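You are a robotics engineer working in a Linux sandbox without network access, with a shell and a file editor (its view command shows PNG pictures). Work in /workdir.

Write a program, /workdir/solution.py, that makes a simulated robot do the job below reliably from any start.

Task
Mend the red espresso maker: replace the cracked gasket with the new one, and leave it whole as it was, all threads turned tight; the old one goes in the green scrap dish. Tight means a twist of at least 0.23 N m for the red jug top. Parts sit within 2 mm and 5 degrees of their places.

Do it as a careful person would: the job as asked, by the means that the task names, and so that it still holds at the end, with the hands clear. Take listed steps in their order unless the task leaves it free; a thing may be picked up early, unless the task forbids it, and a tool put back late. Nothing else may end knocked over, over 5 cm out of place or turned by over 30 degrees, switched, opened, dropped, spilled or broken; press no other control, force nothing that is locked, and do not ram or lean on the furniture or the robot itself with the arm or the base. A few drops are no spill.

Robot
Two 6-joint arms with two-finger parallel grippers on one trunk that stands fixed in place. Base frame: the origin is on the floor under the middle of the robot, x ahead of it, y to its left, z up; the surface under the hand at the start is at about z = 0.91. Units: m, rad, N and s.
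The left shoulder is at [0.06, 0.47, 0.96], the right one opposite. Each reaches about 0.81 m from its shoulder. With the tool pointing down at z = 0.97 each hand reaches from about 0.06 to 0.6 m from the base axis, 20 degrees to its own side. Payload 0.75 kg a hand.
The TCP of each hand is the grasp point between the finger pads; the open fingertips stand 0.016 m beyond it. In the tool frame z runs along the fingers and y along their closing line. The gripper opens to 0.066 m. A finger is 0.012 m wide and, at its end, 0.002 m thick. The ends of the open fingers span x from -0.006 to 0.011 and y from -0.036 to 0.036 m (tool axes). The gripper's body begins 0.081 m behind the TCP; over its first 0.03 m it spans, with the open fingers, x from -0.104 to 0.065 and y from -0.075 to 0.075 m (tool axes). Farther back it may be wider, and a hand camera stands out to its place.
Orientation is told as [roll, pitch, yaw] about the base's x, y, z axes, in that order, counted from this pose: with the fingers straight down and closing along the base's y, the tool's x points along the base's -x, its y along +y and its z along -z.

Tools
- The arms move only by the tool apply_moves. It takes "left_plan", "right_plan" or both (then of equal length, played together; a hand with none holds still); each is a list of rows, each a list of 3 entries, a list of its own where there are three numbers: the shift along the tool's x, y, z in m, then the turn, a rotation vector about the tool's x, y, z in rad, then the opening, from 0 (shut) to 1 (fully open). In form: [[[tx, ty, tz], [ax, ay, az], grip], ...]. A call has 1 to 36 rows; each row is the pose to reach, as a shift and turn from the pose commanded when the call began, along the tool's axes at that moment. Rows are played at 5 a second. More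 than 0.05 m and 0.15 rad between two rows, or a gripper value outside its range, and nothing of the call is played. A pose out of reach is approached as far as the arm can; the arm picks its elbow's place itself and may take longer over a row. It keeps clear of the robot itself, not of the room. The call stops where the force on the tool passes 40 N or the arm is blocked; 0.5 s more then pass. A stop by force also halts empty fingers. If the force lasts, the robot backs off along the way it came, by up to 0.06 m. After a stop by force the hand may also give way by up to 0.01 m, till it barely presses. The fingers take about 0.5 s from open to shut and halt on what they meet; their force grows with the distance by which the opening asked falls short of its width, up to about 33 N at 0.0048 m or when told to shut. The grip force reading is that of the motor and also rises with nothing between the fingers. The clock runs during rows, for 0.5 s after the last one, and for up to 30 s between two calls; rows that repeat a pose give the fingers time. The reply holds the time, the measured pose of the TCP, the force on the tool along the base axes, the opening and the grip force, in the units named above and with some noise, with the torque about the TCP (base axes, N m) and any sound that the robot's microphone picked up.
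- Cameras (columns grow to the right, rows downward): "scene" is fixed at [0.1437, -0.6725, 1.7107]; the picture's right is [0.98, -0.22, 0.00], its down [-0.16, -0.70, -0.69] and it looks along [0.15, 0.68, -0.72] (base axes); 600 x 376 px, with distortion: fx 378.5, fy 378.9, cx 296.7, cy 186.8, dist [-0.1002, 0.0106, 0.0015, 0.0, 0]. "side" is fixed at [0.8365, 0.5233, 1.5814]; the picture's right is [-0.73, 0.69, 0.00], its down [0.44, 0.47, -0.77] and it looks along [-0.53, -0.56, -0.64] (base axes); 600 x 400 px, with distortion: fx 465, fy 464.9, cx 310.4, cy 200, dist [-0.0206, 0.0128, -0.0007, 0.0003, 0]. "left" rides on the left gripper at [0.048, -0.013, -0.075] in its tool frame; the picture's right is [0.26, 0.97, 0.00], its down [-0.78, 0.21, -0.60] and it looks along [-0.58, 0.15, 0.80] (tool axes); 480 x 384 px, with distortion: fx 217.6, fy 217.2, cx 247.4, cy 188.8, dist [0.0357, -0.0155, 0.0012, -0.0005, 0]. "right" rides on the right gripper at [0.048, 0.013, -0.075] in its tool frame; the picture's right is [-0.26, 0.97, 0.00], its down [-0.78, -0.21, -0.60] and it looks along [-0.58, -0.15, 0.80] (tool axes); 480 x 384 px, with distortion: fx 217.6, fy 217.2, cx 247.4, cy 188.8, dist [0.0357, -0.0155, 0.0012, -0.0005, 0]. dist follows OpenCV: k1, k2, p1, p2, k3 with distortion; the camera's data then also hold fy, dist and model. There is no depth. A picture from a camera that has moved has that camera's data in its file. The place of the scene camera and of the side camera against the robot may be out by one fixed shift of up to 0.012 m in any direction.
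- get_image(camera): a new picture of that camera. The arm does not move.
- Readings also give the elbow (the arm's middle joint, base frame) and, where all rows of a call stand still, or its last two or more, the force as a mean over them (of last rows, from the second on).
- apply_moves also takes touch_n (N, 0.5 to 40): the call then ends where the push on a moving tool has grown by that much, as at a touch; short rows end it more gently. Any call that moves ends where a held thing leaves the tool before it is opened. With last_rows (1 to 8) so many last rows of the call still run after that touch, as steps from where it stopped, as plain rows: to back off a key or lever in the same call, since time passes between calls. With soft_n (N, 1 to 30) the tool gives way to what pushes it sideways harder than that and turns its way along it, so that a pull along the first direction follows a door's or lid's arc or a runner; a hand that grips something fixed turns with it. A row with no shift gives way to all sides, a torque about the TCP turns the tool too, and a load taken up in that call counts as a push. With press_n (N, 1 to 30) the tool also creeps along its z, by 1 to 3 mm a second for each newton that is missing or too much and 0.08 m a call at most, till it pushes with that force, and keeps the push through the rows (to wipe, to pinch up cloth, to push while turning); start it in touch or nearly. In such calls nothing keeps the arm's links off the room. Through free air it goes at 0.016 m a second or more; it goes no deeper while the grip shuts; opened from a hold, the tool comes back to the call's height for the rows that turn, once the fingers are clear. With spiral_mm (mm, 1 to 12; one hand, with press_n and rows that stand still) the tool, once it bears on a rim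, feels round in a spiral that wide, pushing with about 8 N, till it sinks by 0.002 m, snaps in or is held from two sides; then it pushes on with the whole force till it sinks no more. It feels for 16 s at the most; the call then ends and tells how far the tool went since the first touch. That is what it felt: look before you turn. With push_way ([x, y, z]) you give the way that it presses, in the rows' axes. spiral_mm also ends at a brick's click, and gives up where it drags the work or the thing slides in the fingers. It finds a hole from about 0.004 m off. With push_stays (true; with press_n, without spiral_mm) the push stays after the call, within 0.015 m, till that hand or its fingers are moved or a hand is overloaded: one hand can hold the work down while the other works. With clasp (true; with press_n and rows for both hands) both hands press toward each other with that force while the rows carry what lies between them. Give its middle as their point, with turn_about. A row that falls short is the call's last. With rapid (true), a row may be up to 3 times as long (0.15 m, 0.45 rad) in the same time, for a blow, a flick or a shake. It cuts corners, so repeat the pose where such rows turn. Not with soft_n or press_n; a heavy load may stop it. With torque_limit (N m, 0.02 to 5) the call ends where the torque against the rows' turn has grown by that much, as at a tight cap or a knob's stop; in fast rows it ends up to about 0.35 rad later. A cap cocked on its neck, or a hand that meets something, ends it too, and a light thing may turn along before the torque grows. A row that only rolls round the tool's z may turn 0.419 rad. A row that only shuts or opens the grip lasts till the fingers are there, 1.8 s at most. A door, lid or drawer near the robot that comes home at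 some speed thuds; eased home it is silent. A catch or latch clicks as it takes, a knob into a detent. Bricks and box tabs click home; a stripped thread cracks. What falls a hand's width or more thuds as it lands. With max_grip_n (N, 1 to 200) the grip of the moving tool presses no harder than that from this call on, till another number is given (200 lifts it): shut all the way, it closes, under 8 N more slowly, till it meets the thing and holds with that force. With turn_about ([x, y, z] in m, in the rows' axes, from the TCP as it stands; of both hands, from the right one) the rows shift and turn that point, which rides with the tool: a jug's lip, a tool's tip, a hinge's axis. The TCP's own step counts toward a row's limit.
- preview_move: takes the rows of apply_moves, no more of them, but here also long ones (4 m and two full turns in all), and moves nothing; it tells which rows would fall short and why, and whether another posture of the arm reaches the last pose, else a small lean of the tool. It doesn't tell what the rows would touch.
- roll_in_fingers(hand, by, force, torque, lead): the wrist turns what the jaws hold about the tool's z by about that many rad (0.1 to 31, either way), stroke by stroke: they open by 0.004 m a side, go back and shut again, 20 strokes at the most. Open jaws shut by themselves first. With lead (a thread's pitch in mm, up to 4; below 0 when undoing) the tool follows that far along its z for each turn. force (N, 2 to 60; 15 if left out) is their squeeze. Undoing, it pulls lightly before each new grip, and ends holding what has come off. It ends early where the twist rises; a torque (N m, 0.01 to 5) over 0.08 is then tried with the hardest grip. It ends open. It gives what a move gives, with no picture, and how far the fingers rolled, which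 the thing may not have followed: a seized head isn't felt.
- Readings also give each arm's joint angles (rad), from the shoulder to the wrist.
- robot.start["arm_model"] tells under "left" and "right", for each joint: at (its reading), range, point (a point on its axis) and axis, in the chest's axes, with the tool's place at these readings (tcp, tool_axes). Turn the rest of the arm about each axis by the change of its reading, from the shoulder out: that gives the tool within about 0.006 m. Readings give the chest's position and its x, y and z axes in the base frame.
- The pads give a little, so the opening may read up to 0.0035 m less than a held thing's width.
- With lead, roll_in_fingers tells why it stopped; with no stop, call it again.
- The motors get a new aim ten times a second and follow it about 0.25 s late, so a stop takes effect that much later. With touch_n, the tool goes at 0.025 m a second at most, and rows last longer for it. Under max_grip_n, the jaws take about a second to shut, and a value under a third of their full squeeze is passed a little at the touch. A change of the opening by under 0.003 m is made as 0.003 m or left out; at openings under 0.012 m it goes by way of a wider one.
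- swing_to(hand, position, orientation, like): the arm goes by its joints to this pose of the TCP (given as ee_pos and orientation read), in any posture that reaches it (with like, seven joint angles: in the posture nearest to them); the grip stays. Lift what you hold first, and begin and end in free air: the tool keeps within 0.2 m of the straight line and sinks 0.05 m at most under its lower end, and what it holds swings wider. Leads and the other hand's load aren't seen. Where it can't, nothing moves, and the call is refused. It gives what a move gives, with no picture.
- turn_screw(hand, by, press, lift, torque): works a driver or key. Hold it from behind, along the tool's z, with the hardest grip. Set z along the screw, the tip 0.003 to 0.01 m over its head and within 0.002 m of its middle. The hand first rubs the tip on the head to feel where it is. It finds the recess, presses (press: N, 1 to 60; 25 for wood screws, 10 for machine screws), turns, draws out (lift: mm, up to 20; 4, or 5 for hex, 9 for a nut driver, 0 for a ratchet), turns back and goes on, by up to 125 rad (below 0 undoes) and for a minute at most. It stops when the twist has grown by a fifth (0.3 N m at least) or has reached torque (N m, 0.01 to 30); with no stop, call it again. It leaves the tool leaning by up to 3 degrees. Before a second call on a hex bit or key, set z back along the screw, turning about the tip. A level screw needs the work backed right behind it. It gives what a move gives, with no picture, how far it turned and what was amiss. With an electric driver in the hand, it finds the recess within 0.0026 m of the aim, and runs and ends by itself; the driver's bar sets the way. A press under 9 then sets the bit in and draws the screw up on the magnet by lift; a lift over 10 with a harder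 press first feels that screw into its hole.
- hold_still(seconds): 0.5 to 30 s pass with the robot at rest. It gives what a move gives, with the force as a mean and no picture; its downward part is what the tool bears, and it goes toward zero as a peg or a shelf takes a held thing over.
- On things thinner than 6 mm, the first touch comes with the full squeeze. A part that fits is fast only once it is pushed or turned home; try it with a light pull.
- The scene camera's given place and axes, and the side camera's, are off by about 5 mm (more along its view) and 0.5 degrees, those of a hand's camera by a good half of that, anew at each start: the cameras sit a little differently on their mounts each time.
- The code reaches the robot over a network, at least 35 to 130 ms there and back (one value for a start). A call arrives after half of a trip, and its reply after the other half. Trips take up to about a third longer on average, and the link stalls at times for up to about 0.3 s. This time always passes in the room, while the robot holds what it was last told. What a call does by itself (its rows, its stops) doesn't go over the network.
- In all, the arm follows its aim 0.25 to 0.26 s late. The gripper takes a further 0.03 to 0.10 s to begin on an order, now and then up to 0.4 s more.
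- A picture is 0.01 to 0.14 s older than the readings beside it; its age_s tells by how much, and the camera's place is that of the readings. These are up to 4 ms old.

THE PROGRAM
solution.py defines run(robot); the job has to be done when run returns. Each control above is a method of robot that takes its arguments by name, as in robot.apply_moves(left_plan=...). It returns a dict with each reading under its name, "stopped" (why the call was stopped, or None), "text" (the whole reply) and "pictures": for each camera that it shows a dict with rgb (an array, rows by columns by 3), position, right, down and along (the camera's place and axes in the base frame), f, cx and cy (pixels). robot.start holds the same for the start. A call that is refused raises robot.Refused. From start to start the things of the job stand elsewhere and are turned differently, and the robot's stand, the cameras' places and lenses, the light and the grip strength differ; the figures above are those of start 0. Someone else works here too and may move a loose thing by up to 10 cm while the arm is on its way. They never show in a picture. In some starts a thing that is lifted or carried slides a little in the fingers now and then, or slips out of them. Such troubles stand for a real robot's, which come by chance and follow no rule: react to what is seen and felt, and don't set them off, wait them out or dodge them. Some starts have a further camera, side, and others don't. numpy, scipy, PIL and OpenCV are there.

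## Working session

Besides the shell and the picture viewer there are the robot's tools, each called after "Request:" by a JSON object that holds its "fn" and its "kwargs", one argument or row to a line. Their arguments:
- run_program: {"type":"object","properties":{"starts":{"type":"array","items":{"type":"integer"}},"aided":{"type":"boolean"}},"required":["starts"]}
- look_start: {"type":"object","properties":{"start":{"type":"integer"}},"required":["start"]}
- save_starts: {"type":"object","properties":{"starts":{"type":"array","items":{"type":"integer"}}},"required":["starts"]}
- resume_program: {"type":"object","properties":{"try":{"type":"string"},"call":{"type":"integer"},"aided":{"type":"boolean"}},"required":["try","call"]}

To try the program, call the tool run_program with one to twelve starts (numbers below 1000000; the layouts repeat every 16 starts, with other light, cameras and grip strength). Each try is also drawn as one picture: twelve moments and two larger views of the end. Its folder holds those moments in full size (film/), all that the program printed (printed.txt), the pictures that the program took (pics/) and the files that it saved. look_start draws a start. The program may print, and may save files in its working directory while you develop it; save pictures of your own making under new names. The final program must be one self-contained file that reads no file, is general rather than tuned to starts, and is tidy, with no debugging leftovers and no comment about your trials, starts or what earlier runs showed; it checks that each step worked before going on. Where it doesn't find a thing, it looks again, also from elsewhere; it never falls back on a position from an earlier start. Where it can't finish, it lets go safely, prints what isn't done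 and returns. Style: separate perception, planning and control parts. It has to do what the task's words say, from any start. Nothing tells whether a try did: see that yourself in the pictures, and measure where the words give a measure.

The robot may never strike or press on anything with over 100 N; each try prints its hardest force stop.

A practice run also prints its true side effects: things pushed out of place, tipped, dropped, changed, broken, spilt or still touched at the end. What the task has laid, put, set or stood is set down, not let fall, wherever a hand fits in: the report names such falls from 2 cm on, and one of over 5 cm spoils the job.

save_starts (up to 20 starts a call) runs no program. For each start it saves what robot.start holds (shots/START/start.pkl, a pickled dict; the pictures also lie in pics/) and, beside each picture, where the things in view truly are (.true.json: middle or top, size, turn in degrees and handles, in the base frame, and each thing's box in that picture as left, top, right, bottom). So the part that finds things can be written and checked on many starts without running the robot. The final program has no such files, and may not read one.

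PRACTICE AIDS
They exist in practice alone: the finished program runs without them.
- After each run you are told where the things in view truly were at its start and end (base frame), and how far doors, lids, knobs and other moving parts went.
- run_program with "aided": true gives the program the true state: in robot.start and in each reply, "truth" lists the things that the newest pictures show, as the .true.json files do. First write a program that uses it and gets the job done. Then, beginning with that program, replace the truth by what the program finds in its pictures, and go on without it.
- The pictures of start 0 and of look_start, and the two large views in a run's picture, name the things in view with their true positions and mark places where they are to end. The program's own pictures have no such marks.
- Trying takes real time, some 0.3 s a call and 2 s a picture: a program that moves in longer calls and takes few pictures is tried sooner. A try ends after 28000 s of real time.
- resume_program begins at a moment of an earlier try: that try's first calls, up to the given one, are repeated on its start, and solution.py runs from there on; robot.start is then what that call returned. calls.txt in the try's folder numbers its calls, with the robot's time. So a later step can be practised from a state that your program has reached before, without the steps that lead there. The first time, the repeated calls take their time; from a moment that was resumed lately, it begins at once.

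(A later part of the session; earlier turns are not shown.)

```bash
cd /workdir; cat src/c_things.py
```

```text
# ----------------------------------------------------------------------------
# Perception: the things of the job
# ----------------------------------------------------------------------------

# The espresso maker's measures. The jug's frame lies where the boiler's foot is while the two are screwed together,
# with x toward the handle.
RED_PROFILE = [(0.0293 + 0.0077 * share, 0.0705 + 0.0605 * share) for share in np.linspace(0, 1, 13)] + [
    (0.0260, 0.1358), (0.0150, 0.1398)]
LID_HEIGHT, LID_RADIUS = 0.131, 0.037
KNOB_HEIGHT, KNOB_RADIUS = 0.1525, 0.008
HANDLE_LINE = np.array([[0.044, 0, 0.122], [0.050, 0, 0.122], [0.056, 0, 0.120], [0.061, 0, 0.115],
                        [0.063, 0, 0.108], [0.063, 0, 0.100], [0.063, 0, 0.092], [0.063, 0, 0.084]])
SPOUT_LINE = np.array([[-0.039, 0, 0.128], [-0.042, 0, 0.128], [-0.044, 0, 0.129], [-0.039, 0, 0.123]])


def purity(view, channel, least_light=0.0):
    """By how much one of red, green and blue outweighs the two others."""
    colour = view.colour
    return (colour[..., channel] - np.delete(colour, channel, 2).max(2)) / (colour.sum(2).clip(least_light) + 0.25)


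def redness(view):
    return purity(view, 0)


def pixels_of(mask):
    return np.argwhere(mask)[:, ::-1].astype(float)


def in_work_area(place):
    return 0.2 < place[0] < 0.72 and -0.5 < place[1] < 0.62


def silhouette(view, pose, profile):
    """Outline of a convex turned shape: its points in the shape's frame, their pixels and outward normals."""
    points = np.vstack([circle(radius, height, 96) for radius, height in profile])
    local = view.pose.inward(pose.outward(points))
    if local[:, 2].min() < 0.01:
        return points[:0], np.zeros((0, 2)), np.zeros((0, 2))
    flat = (local[:, :2] / local[:, 2:] * 200).astype(np.float32)
    corners = points[cv2.convexHull(flat, returnPoints=False).ravel()]
    corners = np.vstack([corners, corners[:1]])
    way = np.r_[0, np.cumsum(np.linalg.norm(np.diff(view.project(pose.outward(corners)), axis=0), axis=1))]
    marks = np.linspace(0, way[-1], 110, endpoint=False)
    points = np.stack([np.interp(marks, way, corners[:, k]) for k in range(3)], 1)
    pixels = view.project(pose.outward(points))
    along = unit(np.roll(pixels, -1, 0) - np.roll(pixels, 1, 0))
    normals = np.c_[along[:, 1], -along[:, 0]]
    return points, pixels, normals * np.sign(((pixels - pixels.mean(0)) * normals).sum())


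def fit_edges(view, guess, spread, find_edges, reaches, free_size=False, pivot=None):
    """Fits a thing's pose to edges. find_edges(view, pose, size, reach) gives model points, the pixels where their
    edges were found, the edges' normals and how many were sought. Gives pose, size and the share that fits."""
    spread = np.r_[np.maximum(spread, 1e-6), 0.03 if free_size else 1e-6]
    step, share = np.zeros(7), 0.0

    def moved(step):
        return guess.swung(guess.p if pivot is None else pivot, step[3:6]).shifted(step[:3])

    for reach in reaches:
        points, pixels, normals, sought = find_edges(view, moved(step), 1 + step[6], reach)
        if len(points) < 12:
            return guess, 1.0, 0.0

        def misfit(scaled):
            shown = view.project(moved(scaled * spread).outward(points * (1 + scaled[6] * spread[6])))
            return np.r_[((shown - pixels) * normals).sum(1) / 0.6, scaled]

        def loss(squares):
            width = np.r_[np.full(len(points), max(1.0, reach / 3) ** 2), np.full(7, 1e6)]
            damping = 1 / (1 + squares / width)
            return np.array([-width * np.log(damping), damping, -damping ** 2 / width])

        fit = least_squares(misfit, step / spread, loss=loss, max_nfev=20)
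        step, share = fit.x * spread, (np.abs(fit.fun[:-7]) < 2.0).sum() / sought
    return moved(step), 1 + step[6], float(share)


def jug_edges(view, pose, size, reach):
    points, pixels, normals = silhouette(view, pose, np.array(RED_PROFILE) * size)
    if not len(points):
        return points, pixels, normals, 0
    image = purity(view, 0, 1.3)
    if reach > 5:
        image = 2 * np.clip(image - 0.02, 0, 0.1)
    hidden = (view.sample(finger_mask(view), pose.outward(points)) > 0) | (points[:, 2] < 0.076)
    offset, fall, inner, outer = strongest_fall(image, pixels, normals, reach, 1.5)
    pixels = pixels + offset[:, None] * normals
    sought = view.inside(pixels, 3) & ~hidden
    good = sought & (fall > 0.05) & (outer < 0.6 * inner)
    return points[good] / size, pixels[good], 0.6 * normals[good], max(int(sought.sum()), 40)


def spot_jug(view, lift=0.0):
    """Rough place of the upright jug from the red patch in one picture, or None."""
    mask = cv2.morphologyEx((redness(view) > 0.17).astype(np.uint8), cv2.MORPH_CLOSE, disc(2))
    for blob in blobs(mask, 40)[:3]:
        middle = pixels_of(blob).mean(0)
        if view.rays(middle)[2] * (COUNTER + 0.108 + lift - view.pose.p[2]) <= 0:
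            continue
        place = view.at_height(middle, 0.108 + lift)
        if in_work_area(place):
            pose = upright(place[0], place[1], lift)
            outline = silhouette(view, pose, RED_PROFILE)[1]
            if len(outline) and 0.25 < blob.sum() / cv2.contourArea(outline.astype(np.float32)) < 1.8:
                return pose
    return None


def handle_yaw(views, pose):
    """The turn of the jug about its own axis that best puts its handle on dark and its spout on red."""
    angles = np.radians(np.arange(0, 360, 2.0))
    score = 0.04 * (np.cos(angles) > 0.99)
    across = np.array([[0, -0.003, 0], [0, 0, 0], [0, 0.003, 0]])
    handle = (HANDLE_LINE[:, None] + across).reshape(-1, 3)
    for view in views:
        body = np.zeros(view.light.shape, np.uint8)
        outline = silhouette(view, pose, RED_PROFILE)[1]
        if not len(outline):
            continue
        cv2.fillConvexPoly(body, outline.round().astype(np.int32), 1)
        red = np.clip(redness(view) / 0.2, 0, 1)
        dark = np.clip((0.65 - view.colour.max(2)) / 0.3, 0, 1) * (1 - red)
        fingers = finger_mask(view)
        for k, angle in enumerate(angles):
            turned = pose @ Pose([0, 0, 0], turn(UP * angle))
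            for line, image, weight in ((handle, dark, 1.0), (SPOUT_LINE, red, 0.6)):
                points = turned.outward(line)
                over = view.sample(body, points) > 0
                behind = np.linalg.norm(points - view.pose.p, axis=1) > norm(pose.outward([0, 0, 0.11]) - view.pose.p)
                told = view.shows(points) & ~(view.sample(fingers, points) > 0) & ~(over & (behind | (image is red)))
                score[k] += weight * ((view.sample(image, points) - 0.5) * told).mean()
    score = np.convolve(np.r_[score[-2:], score, score[:2]], np.ones(5) / 5, "valid")
    return pose @ Pose([0, 0, 0], turn(UP * angles[score.argmax()]))


def find_jug(view, guess):
    """The upright jug at about the height of the guess: near it, or else wherever the view shows it. None if it isn't seen."""
    for rough in filter(None, (guess, spot_jug(view, guess.height if guess else 0.0))):
        jug, _, share = fit_edges(view, Pose(rough.p, (guess or rough).R), [0.01, 0.01, 0.002, 0, 0, 0], jug_edges,
                                  (25, 15, 8, 4, 3))
        if share > 0.6:
            return handle_yaw([view], jug)
    return None


def finger_mask(view):
    """Where a hand's own fingers may stand in its picture."""
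    mask = np.zeros(view.light.shape, np.uint8)
    if view.camera in HANDS:
        corners = np.array([[0.0105, 0.0, 0.018], [-0.0015, -0.0005, 0.017], [-0.0285, 0.007, -0.060],
                            [0.0175, 0.0165, -0.018], [0.0245, 0.001, -0.035], [0.0245, 0.030, -0.035],
                            [0.0245, 0.003, -0.060], [0.0245, 0.030, -0.060]])
        for side in (-1, 1):
            local = view.mount.inward((corners + [0, view.opening / 2, 0]) * [1, side, 1])
            flat = local[:, :2] / np.maximum(local[:, 2:], 0.005) * view.focal + view.centre
            cv2.fillConvexPoly(mask, cv2.convexHull(flat.round().astype(np.int32)), 1)
        mask = cv2.dilate(mask, disc(2))
    return mask


# The filter plate and the funnel's floor have rings of holes. The plate's frame lies in its perforated floor.
HOLES = np.vstack([circle(ring, 0.0, 6 * ring) for ring in range(1, 6)])
PLATE_SPACING, FUNNEL_SPACING = 0.00383, 0.00362
FUNNEL_FLOOR, LIP_HEIGHT, LIP_RADIUS = 0.036, 0.061, 0.021


def plane_view(view, image, pose, half, step):
    """The image as it would look on the xy plane of a pose; rows run along its y."""
    x, y = np.meshgrid(*[np.arange(-round(half / step), round(half / step) + 1) * step] * 2)
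    points = pose.outward(np.stack([x, y, np.zeros_like(x)], -1))
    pixels = view.project(points).astype(np.float32)
    flat = cv2.remap(image, pixels[..., 0], pixels[..., 1], cv2.INTER_CUBIC, borderMode=cv2.BORDER_REPLICATE)
    return flat, view.shows(points) & (cv2.remap(finger_mask(view), pixels[..., 0], pixels[..., 1], 0) == 0)


def hole_pattern(view, pose, half, step):
    grey, valid = plane_view(view, np.log(view.rgb.mean(2).astype(np.float32) + 0.1 * view.level), pose, half, step)
    dark = cv2.GaussianBlur(grey, (0, 0), 0.0013 / step) - cv2.GaussianBlur(grey, (0, 0), 0.0004 / step)
    return np.clip(dark, -0.05, 0.12) * valid, valid


def spot_holes(view, guess, reach, spacing, sizes):
    """The rough pose of the rings of holes, in about the plane of the guess, and how well they match there."""
    step = 0.0005
    pattern = hole_pattern(view, guess, reach + 0.022, step)[0]
    energy = np.sqrt(cv2.blur(pattern ** 2, (70, 70))[44:-44, 44:-44].clip(0) + 0.01 ** 2) * 70
    best = (guess, 0.0)
    for size in sizes:
        for yaw in np.radians(np.arange(0, 60, 4.0)):
            stencil = np.zeros((89, 89), np.float32)
            for hole in HOLES @ turn(UP * yaw).T * spacing * size / step + 44:
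                cv2.circle(stencil, (int(hole[0] * 16), int(hole[1] * 16)), 14, 1.0, -1, cv2.LINE_8, 4)
            stencil = cv2.GaussianBlur(stencil, (0, 0), 1.0) - cv2.GaussianBlur(stencil, (0, 0), 2.6)
            _, score, _, corner = cv2.minMaxLoc(cv2.matchTemplate(pattern, stencil / norm(stencil), cv2.TM_CCORR) / energy)
            if score > best[1]:
                place = guess.outward(np.r_[(np.array(corner) + 44 - len(pattern) // 2) * step, 0])
                best = (Pose(view.pose.p + (place - view.pose.p) / size, guess.R @ turn(UP * yaw)), score)
    return best


def hole_edges(view, pose, holes, least):
    """Where the holes are seen, each given twice: for its column and for its row."""
    step = 0.00025
    pattern, valid = hole_pattern(view, pose, 0.024, step)
    places = holes[:, :2]
    window = np.stack(np.mgrid[-6:7, -6:7], -1).reshape(-1, 2) * step
    window = window[np.linalg.norm(window, axis=1) < 0.0016]
    sought = map_coordinates(valid.astype(np.uint8), places.T[::-1] / step + len(pattern) // 2, order=0) > 0
    for _ in range(3):
        around = (places[:, None] + window) / step + len(pattern) // 2
        weight = np.maximum(map_coordinates(pattern, [around[..., 1], around[..., 0]], order=1), 0) ** 2
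        places = places + weight @ window / (weight.sum(1, keepdims=True) + 1e-9)
    good = sought & (weight.max(1) > 0.015 ** 2)
    pixels = view.project(pose.outward(np.c_[places, np.zeros(len(places))][good]))
    return (np.repeat(holes[good], 2, 0), np.repeat(pixels, 2, 0), np.tile(2 * np.eye(2), (good.sum(), 1)),
            2 * max(int(sought.sum()), least))


def find_plate(view, guess, reach):
    """The filter plate's full pose, or None."""
    def edges(view, pose, size, reach):
        return hole_edges(view, pose, HOLES * PLATE_SPACING, 45)

    pose, score = spot_holes(view, guess, reach, PLATE_SPACING, (0.96, 1.0, 1.04))
    if score < 0.35:
        return None
    pose, _, share = fit_edges(view, pose, np.repeat([0.005, 0.15], 3), edges, (3, 3, 3))
    return pose if share > 0.6 else None


def find_funnel(view, boiler, reach):
    """The open boiler's pose, by the holes that are seen through its funnel's mouth; or None."""
    def edges(view, pose, size, reach):
        holes, eye = HOLES * FUNNEL_SPACING, pose.inward(view.pose.p)
        crossings = holes + (eye - holes) * (LIP_HEIGHT - FUNNEL_FLOOR) / eye[2]
        return hole_edges(view, pose, holes[np.linalg.norm(crossings[:, :2], axis=1) < LIP_RADIUS - 0.0015], 25)

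    pose, score = spot_holes(view, boiler.shifted(UP * FUNNEL_FLOOR), reach, FUNNEL_SPACING, (1.0,))
    find_funnel.score = score, 0
    if score < 0.2:
        return None
    pose, _, share = fit_edges(view, pose, [0.003, 0.003, 0, 0, 0, 0.1], edges, (3, 3))
    find_funnel.score = score, share
    return upright(pose.p[0], pose.p[1], 0, boiler.yaw) if share > 0.6 else None


# A gasket's frame lies in its upper face. Its rims, as the camera sees them: radius, height, and whether the wall at
# that rim faces the camera.
RING_OUTER, RING_INNER, RING_THICKNESS = 0.0285, 0.0230, 0.0035
RING_RIMS = ((RING_OUTER, 0.0, False), (RING_OUTER, -RING_THICKNESS, True), (RING_INNER, 0.0, False), (0.0237, 0.0, True))
ASKEW = 0.06


def brownness(view):
    return 2 * (view.colour[..., 0] - view.colour[..., 2])


def whiteness(view):
    return view.colour.min(2)


def spot_ring(view, image, guess, reach):
    """A gasket's rough pose in the plane of the guess: a ring that stands out in the image nearly all round."""
    step, half = 0.001, 36
    flat, valid = plane_view(view, image, guess, reach + half * step, step)
    flat, valid = cv2.GaussianBlur(flat, (0, 0), 0.8), valid.astype(np.float32)
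    size = len(flat) - 2 * half

    def at(source, radius, angle):
        x, y = (half + round(radius / step * along) for along in heading(angle)[:2])
        return source[y:y + size, x:x + size]

    total, count = np.zeros((size, size), np.float32), np.zeros((size, size), np.float32)
    for angle in np.linspace(0, 2 * math.pi, 48, endpoint=False):
        inner, middle, outer = (at(flat, radius, angle) for radius in (0.019, 0.0257, 0.0325))
        shown = at(valid, 0.019, angle) * at(valid, 0.0325, angle)
        total += shown * np.clip((middle - np.maximum(inner, outer)) / 0.15, -1, 1)
        count += shown
    _, score, _, corner = cv2.minMaxLoc(cv2.GaussianBlur(total / np.maximum(count, 30), (0, 0), 0.8))
    place = guess.outward(np.r_[(np.array(corner) - size // 2) * step, 0])
    return Pose(place, guess.R) if score > 0.3 else None


def rim_edges(view, image, pose, rim, reach):
    radius, height, facing = rim
    points = circle(radius, height, 90)
    walls = unit(points * [1, 1, 0]) * (1 if radius == RING_OUTER else -1)
    chosen = ((walls * unit(pose.inward(view.pose.p) - points)).sum(1) > 0) == facing
    points, walls = points[chosen], walls[chosen]
    pixels = view.project(pose.outward(points))
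    along = unit(view.project(pose.outward(points + 1e-4 * np.cross(UP, walls))) - pixels)
    normals = np.c_[along[:, 1], -along[:, 0]]
    normals *= np.sign(((view.project(pose.outward(points + 1e-4 * walls)) - pixels) * normals).sum(1))[:, None]
    offset, fall = strongest_fall(image, pixels, normals, reach, 1.25)[:2]
    pixels = pixels + offset[:, None] * normals
    sought = view.inside(pixels, 3) & (view.sample(finger_mask(view), pose.outward(points)) == 0)
    good = sought & (fall > 0.06)
    return points[good], pixels[good], normals[good], int(sought.sum())


def fit_ring(view, shade, guess, spread, reaches, pivot=None):
    """A gasket's pose close to the guess, or None. shade gives the image in which it stands out."""
    images = [shade(view)] * 3 + [view.light / view.level]

    def edges(view, pose, size, reach):
        points, pixels, normals, sought = zip(*(rim_edges(view, image, pose, rim, reach) for image, rim in zip(images, RING_RIMS)))
        return np.vstack(points), np.vstack(pixels), np.vstack(normals), max(sum(sought), 80)

    pose, _, share = fit_edges(view, guess, spread, edges, reaches, pivot=pivot)
    fit_ring.share = share
    return pose if share > 0.55 else None


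def find_ring(view, shade, guess, reach):
    """A gasket's pose within reach of the guess, or None. It counts as level unless it is clearly askew."""
    pose = spot_ring(view, shade(view), guess, reach)
    if pose is not None:
        first = max(2.5, 0.003 * view.focal[0] / norm(pose.p - view.pose.p))
        pose = fit_ring(view, shade, pose, [0.005, 0.005, 0.005, 0.15, 0.15, 0], (first, first, 2.5, 2))
    if pose is not None and pose.tilt < ASKEW:
        pose = fit_ring(view, shade, levelled(pose), [0.005, 0.005, 0.005, 0, 0, 0], (2.5, 2))
    return pose


# Coloured blocks: colour channel, length, width, height.
BLOCKS = {"dish": (1, 0.110, 0.100, 0.018), "box": (2, 0.085, 0.038, 0.020)}


def find_block(views, name):
    """The pose of the green dish or the blue box, anywhere on the counter; None if it isn't seen."""
    channel, length, width, height = BLOCKS[name]
    step, plane = 0.003, upright(0.45, 0.05, 0.7 * height)
    votes = 0.0
    for view in views:
        share = np.clip(purity(view, channel) / 0.03 - 0.7, 0, 1)
        votes = votes + np.stack([np.multiply(*plane_view(view, image.astype(np.float32), plane, 0.6, step))
                                  for image in (share, view.bare_counter())])
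    x, y = np.meshgrid(*[np.arange(-32, 33) * step] * 2)
    coloured, bare = votes / np.maximum(votes.sum(0), 1)
    best = (0.3, None)
    for yaw in np.radians(np.arange(0, 180, 6)):
        along, across = x * math.cos(yaw) + y * math.sin(yaw), y * math.cos(yaw) - x * math.sin(yaw)
        beyond = np.maximum(np.abs(along) - length / 2, np.abs(across) - width / 2)
        inner, rim = ((part / part.sum()).astype(np.float32) for part in (beyond < 0, (beyond > 0.002) & (beyond < 0.015)))
        score = cv2.filter2D(coloured, -1, inner - rim) - 0.5 * cv2.filter2D(bare, -1, inner)
        score[:, round((0.6 + 0.72 - plane.p[0]) / step):] = 0
        _, value, _, corner = cv2.minMaxLoc(score)
        if value > best[0]:
            best = (value, upright(*(plane.p[:2] + np.array(corner) * step - 0.6), 0, yaw))
    return best[1]


# The boiler's frame lies in its foot, with x where the handle points when the jug is tight. The valve is on its y.
VALVE = np.array([0.0, 0.035, 0.025])


def valve_yaw(view, boiler):
    """The boiler turned so that its brass valve is where the view shows it, or None."""
    colour = view.colour
    brass = (colour[..., :2].min(2) - colour[..., 2]) / (colour.sum(2) + 0.25) * (finger_mask(view) == 0)
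    angles = np.radians(np.arange(0, 360, 0.5))
    patch = VALVE + np.array([[x, y, z] for x in (-0.002, 0, 0.002) for y in (-0.001, 0.001) for z in (-0.002, 0, 0.002)])
    points = boiler.outward(np.array([patch @ turn(UP * angle).T for angle in angles]))
    facing = np.cos(angles + boiler.yaw + math.pi / 2 - bearing(view.pose.p - boiler.p)) > 0.3
    score = (view.sample(brass, points) * view.shows(points)).mean(1) * facing
    if score.max() < 0.03:
        return None
    offsets = wrapped(angles - angles[score.argmax()])
    weight = np.maximum(score - 0.5 * score.max(), 0) * (np.abs(offsets) < 0.25)
    return boiler.spun(angles[score.argmax()] + weight @ offsets / weight.sum())


def shows_old_gasket(view, boiler):
    """Whether a view from the side shows the brown band on the boiler's neck."""
    toward = bearing(view.pose.p - boiler.p)
    wall = np.array([[boiler.p + RING_OUTER * heading(toward + angle) + UP * height
                      for angle in np.linspace(-0.9, 0.9, 19)] for height in np.arange(0.052, 0.0701, 0.001)])
    brown = 1.5 * brownness(view) / (view.colour.sum(2) + 0.25)
    profile = np.median(view.sample(brown * (redness(view) < 0.2), wall), 1)
    say("band", profile.round(2))
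    return profile[4:-4].max() - max(profile[:4].mean(), profile[-4:].mean()) > 0.12
```

```bash
cd /workdir; cat src/c_world.py src/d_chain.py
```

```text
# ----------------------------------------------------------------------------
# Perception: what is known of the whole scene
# ----------------------------------------------------------------------------

# Upright cylinders that cover each thing, in its own frame: x, bottom, top, radius.
RING_SOLIDS = [[0.0, -RING_THICKNESS, 0.0, RING_OUTER]]
SOLIDS = {"boiler": [[0.0, 0.0, 0.067, 0.039]],
          "jug": [[0.0, 0.049, 0.140, 0.038], [0.0, 0.140, 0.157, 0.009], [-0.040, 0.120, 0.131, 0.006],
                  [0.049, 0.114, 0.128, 0.008], [0.063, 0.077, 0.125, 0.007]],
          "plate": [[0.0, -0.0031, 0.0021, 0.028]],
          "old gasket": RING_SOLIDS,
          "new gasket": RING_SOLIDS,
          "dish": [[0.0, 0.0, 0.018, 0.070]],
          "box": [[x, 0.0, 0.024, 0.028] for x in (-0.025, 0.0, 0.025)]}
WORKTOP = np.array([[0.0, 0.0, 0.0, COUNTER, 10.0]])

# Heights of the floors that things are laid on, and of each part's frame in its seat on the boiler.
FLOORS = {"dish": 0.004, "box": 0.020}
SEATS = {"old gasket": 0.0625, "new gasket": 0.0625, "plate": 0.0644, "jug": 0.006}
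FLAT_PARTS = ("old gasket", "new gasket", "plate")
SHADES = {"old gasket": brownness, "new gasket": whiteness}
THREAD = 3 * math.pi


def placed(shape, pose):
    """A thing's cylinders in the base frame: x, y, bottom, top, radius."""
    shape = np.array(shape)
    feet = pose.outward(np.c_[shape[:, 0], np.zeros(len(shape)), shape[:, 1]])
    return np.c_[feet, feet[:, 2] + shape[:, 2] - shape[:, 1], shape[:, 3]]


def lying(name, place, floor=0.0):
    return upright(place[0], place[1], floor - SOLIDS[name][0][1])


def as_it_lies(pose):
    return pose if pose.tilt > ASKEW else levelled(pose)


def lies_as_seated(name, pose):
    return abs(pose.height - SEATS[name]) < 0.0015 and pose.tilt < 0.02


class World:
    """Where the things are, as far as the pictures have told."""

    def __init__(self):
        self.counter = CounterMap()
        self.places = {}
        self.twist = 0.0  # How far the jug is unscrewed from tight; None while it is off.
        self.home = None  # Where the boiler stood when the pot was first touched.
        self.room_map = None
        self.front = None  # The x of the counter's front edge.

    # What follows from the places

    def solids(self, *without):
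        return np.vstack([np.zeros((0, 5))] + [placed(SOLIDS[name], pose) for name, pose in self.places.items()
                                                if name not in without])

    def load(self, name):
        """The things that come along when this one is lifted."""
        return ["jug", "boiler"] if name == "jug" and self.twist is not None else [name]

    def seat(self, name):
        return self.places["boiler"].shifted(UP * SEATS[name])

    def off_seat(self, name):
        """How far a part that lies on the open boiler is from its middle; infinite if it lies elsewhere."""
        place = self.places.get(name)
        on_top = place is not None and abs(place.height - SEATS[name]) < 0.01
        return apart(place, self.places["boiler"]) if on_top else math.inf

    def seated(self, name):
        return self.off_seat(name) < 0.0016 and lies_as_seated(name, self.places[name])

    def in_dish(self, name):
        place = self.places[name]
        return apart(place, self.places["dish"]) < 0.03 and place.height < 0.012 and place.tilt < 0.1

    def jug_on(self, boiler):
        """The jug's pose as it is now screwed on, for a pose of the boiler."""
        return boiler.shifted(UP * SEATS["jug"] * np.clip(self.twist / THREAD, 0, 1)).spun(self.twist)

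    def chart(self):
        """Works out the room on the counter, with the things of the job thought away."""
        bare = self.counter.bare()
        extent = cv2.fillConvexPoly(np.zeros_like(bare), cv2.convexHull(cv2.findNonZero(cv2.erode(bare, disc(8)))), 1)
        for x, y, _, _, radius in self.solids("jug"):
            column, row = (np.array([x, y]) - MAP_ORIGIN) / MAP_STEP
            cv2.circle(bare, (round(column), round(row)), round((radius + 0.022) / MAP_STEP), 1, -1)
        bare = cv2.morphologyEx(bare, cv2.MORPH_CLOSE, disc(12)) & cv2.dilate(extent, disc(5))
        self.front = MAP_ORIGIN[0] + MAP_STEP * np.median(bare.argmax(1)[bare.any(1)])
        self.room_map = cv2.distanceTransform(np.pad(bare[1:-1, 1:-1], 1), cv2.DIST_L2, 5) * MAP_STEP

    def room(self, points):
        """How far points are from the counter's edge and from everything that is no part of the job."""
        cells = (np.atleast_2d(points)[:, :2] - MAP_ORIGIN) / MAP_STEP
        return map_coordinates(self.room_map, cells.T[::-1], order=0)

    # Changes

    def note(self, name, pose):
        if name == "jug" and self.twist is not None:
            self.places["boiler"] = upright(pose.p[0], pose.p[1], 0, pose.yaw - self.twist)
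        elif name == "boiler" or name == "plate" and lies_as_seated(name, pose):
            shift = (pose.p - self.places["boiler"].p) * [1, 1, 0]
            stack = ["boiler"] + [part for part in FLAT_PARTS if self.off_seat(part) < 0.015]
            self.places.update({part: self.places[part].shifted(shift) for part in stack})
        self.places[name] = pose

    def touched(self):
        self.home = self.home or self.places["boiler"]

    def turn_jug(self, angle):
        """Notes that the jug has been turned on its thread."""
        self.twist += angle
        self.places["jug"] = self.jug_on(self.places["boiler"])

    def opened(self, jug):
        """Notes that the jug has come off, and lays bare the parts that were shut in."""
        self.twist, self.places["jug"] = None, jug
        self.places.update({name: self.seat(name) for name in ("old gasket", "plate")})

    def closed(self, jug):
        """Notes that the jug rests on the boiler, at the start of its thread."""
        self.twist, self.places["jug"] = THREAD, jug
        del self.places["new gasket"], self.places["plate"]

    def dropped(self, name, pose):
        self.note(name, lying(self.load(name)[-1], pose.p).spun(pose.yaw))

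    # Looking

    def sight_held(self, name, view, guess, fingertips):
        """The pose of a thing in the fingers, which may have slid from the guess; None if it isn't seen."""
        if name == "plate":
            return self.sight(name, view, guess, 0.008)
        if name in SHADES:
            return fit_ring(view, SHADES[name], guess, [0.0003, 0.0003, 0.0005, 0.1, 0.1, 0.1], (9, 5, 2.5, 2), fingertips)
        jug, _, share = fit_edges(view, guess, [0.003, 0.003, 0.003, 0, 0, 0], jug_edges, (15, 8, 4, 3))
        return jug if share > 0.6 else None

    def sight(self, name, view, guess, reach):
        """A thing's pose in a view, within reach of the guess; None if it isn't seen there."""
        if name == "jug":
            return find_jug(view, guess)
        if name == "boiler":
            return find_funnel(view, guess, reach)
        if name in BLOCKS:
            pose = find_block([view], name)
            return guess if pose and apart(pose, guess) < 0.01 else pose
        pose = find_plate(view, guess, reach) if name == "plate" else find_ring(view, SHADES[name], guess, reach)
        return pose and pose.spun(guess.yaw - pose.yaw)

    def recheck(self, name, view):
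        """Looks for a thing at its last known place, then wherever it may have come to lie; tells whether it was seen."""
        last = self.places[name]
        guesses = [(last, 0.015)]
        if name == "boiler":
            if self.off_seat("plate") < 0.015:
                return self.recheck("plate", view)
            guesses.append((last, 0.12))
        elif name in FLAT_PARTS:
            guesses += [(lying(name, last.p, floor), 0.13) for floor in (0.0, FLOORS["box"], LIP_HEIGHT)]
        for guess, reach in guesses:
            pose = self.sight(name, view, guess, reach)
            if pose is not None and in_work_area(pose.p):
                boiler = name in SHADES and pose.height > 0.05 and find_funnel(view, upright(*pose.p[:2]), 0.03)
                if boiler:
                    self.note("boiler", boiler.spun(self.places["boiler"].yaw))
                self.note(name, pose)
                return True
        return False

    def align(self, view):
        """Corrects the pot's place across the line of sight of a view from the side; tells whether it was there."""
        jug = self.places["jug"]
        seen, _, share = fit_edges(view, jug, [0.003, 0.003, 0.003, 0, 0, 0], jug_edges, (12, 8, 4, 3))
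        across = unit(np.cross(UP, jug.p - view.pose.p))
        if share > 0.4:
            self.note("jug", jug.shifted(across * (across @ (seen.p - jug.p))))
        return share > 0.4

    def read_valve(self, view):
        """Takes the boiler's turn from its valve, and the twist from that and the jug's height; tells whether it did."""
        boiler, jug = valve_yaw(view, self.places["boiler"]), self.places["jug"]
        if boiler is not None:
            self.places["boiler"] = boiler
            if self.twist is not None:
                rough = THREAD * jug.height / SEATS["jug"]
                self.twist = rough + wrapped(jug.yaw - boiler.yaw - rough)
        return boiler is not None


# ----------------------------------------------------------------------------
# Planning: the arms' kinematics
# ----------------------------------------------------------------------------

JOINTS = [0, 1, 3, 4, 5, 6]
STIFFNESS = np.array([125.0, 280.0, 250.0, 95.0, 90.0, 11.0])
FAR_REACH, FULL_REACH = 0.592, 0.603


class Chain:
    """An arm's kinematics, from the model that the robot gives."""

    def __init__(self, start, hand):
        model = start["arm_model"][hand]
        chest = Pose(start["chest position"], squared_up(np.array(start["chest axes"]).T))
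        self.zero = np.array(model["at"])[JOINTS]
        self.axes = unit(np.array(model["axis"])[JOINTS]) @ chest.R.T
        self.points = chest.outward(np.array(model["point"])[JOINTS])
        self.tool = chest @ Pose(model["tcp"], squared_up(np.array(model["tool_axes"]).T))
        self.limits = np.array(model["range"])[JOINTS]
        self.shoulder = self.points[1]
        tool, axes, points = self.links(np.zeros(6))
        self.sense = math.copysign(1, axes[0, 2])
        self.upper_arm, self.forearm = norm(points[2] - points[1]), norm(points[4] - points[2])
        self.elbow_set = math.atan2(points[2, 0] - points[1, 0], points[2, 2] - points[1, 2])
        self.wrist = tool.inward(points[4])

    def links(self, q):
        """The tool's pose, and each joint's axis and a point on it."""
        R, shift, axes, points = np.eye(3), np.zeros(3), [], []
        for axis, point, angle in zip(self.axes, self.points, q - self.zero):
            axes.append(R @ axis)
            points.append(R @ point + shift)
            r = turn(axis * angle)
            shift = shift + R @ (point - r @ point)
            R = R @ r
        return Pose(shift, R) @ self.tool, np.array(axes), np.array(points)

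    def pose(self, q):
        return self.links(q)[0]

    def jacobian(self, q):
        pose, axes, points = self.links(q)
        return pose, np.vstack([np.cross(axes, pose.p - points).T, axes.T])

    def solve(self, goal, q):
        """Joint angles near q for a pose, and by how much they miss it."""
        q, weight = np.array(q, float), np.repeat([1.0, 0.2], 3)
        for _ in range(60):
            pose, jacobian = self.jacobian(q)
            miss, jacobian = pose.step_to(goal) * weight, jacobian * weight[:, None]
            if norm(miss) < 2e-6:
                break
            step = np.linalg.solve(jacobian.T @ jacobian + 2e-5 * np.eye(6), jacobian.T @ miss)
            q = np.clip(q + step * min(1, 0.3 / (np.abs(step).max() + 1e-12)), self.limits[:, 0], self.limits[:, 1])
        return q, norm(miss)

    def stretch(self, goal):
        """How far the wrist is from the shoulder at a pose."""
        return norm(goal.outward(self.wrist) - self.shoulder)

    def posture(self, goal, reach=FAR_REACH):
        """Joint angles for a pose, with the elbow up and well within the joints' ranges; None if there are none."""
        offset = goal.outward(self.wrist) - self.shoulder
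        a, b, c = self.upper_arm, self.forearm, norm(offset)
        if not 0.22 < c < reach:
            return None
        swivel, lean = bearing(offset), math.acos(offset[2] / c)
        upper = lean - math.acos((a * a + c * c - b * b) / (2 * a * c)) - self.elbow_set
        fore = lean + math.acos((b * b + c * c - a * a) / (2 * b * c))
        hand = (turn(UP * swivel) @ turn([0, fore, 0])).T @ goal.R
        flip = math.copysign(1, hand[0, 2])
        q = np.array([swivel, upper, fore - upper, math.atan2(flip * hand[1, 2], flip * hand[0, 2]),
                      flip * math.acos(np.clip(hand[2, 2], -1, 1)), math.atan2(flip * hand[2, 1], -flip * hand[2, 0])])
        q[[0, 3, 5]] *= self.sense
        return q if (q > self.limits[:, 0] + 0.15).all() and (q < self.limits[:, 1] - 0.15).all() else None

    def leaned(self, goal, reach=FAR_REACH):
        """The pose, with the tool leaning outward as far as it must to be reached."""
        axis = np.cross(heading(bearing(goal.p - self.shoulder)), UP)
        for angle in np.arange(0, 1.1, 0.04):
            pose = goal.swung(goal.p, axis * angle)
            if self.stretch(pose) < reach:
                break
        return pose

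    def tucked(self, q, share):
        """The arm drawn up and back by a share of the way to its rest."""
        shoulder, elbow = share * (np.array([-0.35, 1.55]) - q[1:3])
        wrist = np.clip(q[4] - (shoulder + elbow) * math.cos(q[3]), -1.7, 2.05)
        return np.array([q[0], q[1] + shoulder, q[2] + elbow, q[3], wrist, q[5]])

    def give(self, q, force):
        """How far the commands must lie beyond the joints for the tool to press down with a force."""
        return -force * self.jacobian(q)[1][2] / STIFFNESS

    def load(self, q):
        """The lever of the arm's own weight at each joint, roughly, in m."""
        pose, axes, points = self.links(q)
        masses = ((1, (points[1] + points[2]) / 2, 0.25), (2, points[3], 0.3), (4, pose.outward([0, 0, -0.11]), 0.45))
        lever = np.zeros(6)
        for last, centre, share in masses:
            lever[:last + 1] -= share * np.cross(axes[:last + 1], centre - points[:last + 1])[:, 2]
        return lever


JOINT_SCATTER = np.array([0.0010, 0.0013, 0.0022, 0.0016, 0.0022, 0.0014])


def best_joint_step(effect, miss):
    """A joint that is moved at all lands with some scatter, so only those move that are worth it."""
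    options = []
    for code in range(1, 64):
        used = np.array([bool(code >> k & 1) for k in range(6)])
        step = np.zeros(6)
        step[used] = np.linalg.solve(effect[:, used].T @ effect[:, used] + np.eye(used.sum()) / 0.05 ** 2,
                                     effect[:, used].T @ miss)
        left = miss - effect @ step
        cost = (left ** 2).sum() + ((effect * JOINT_SCATTER * used) ** 2).sum() + norm(step / 0.05) ** 2
        options.append((max(np.abs(left).max(), 0.7), float(cost), code, step))
    return min(options)[3]
```

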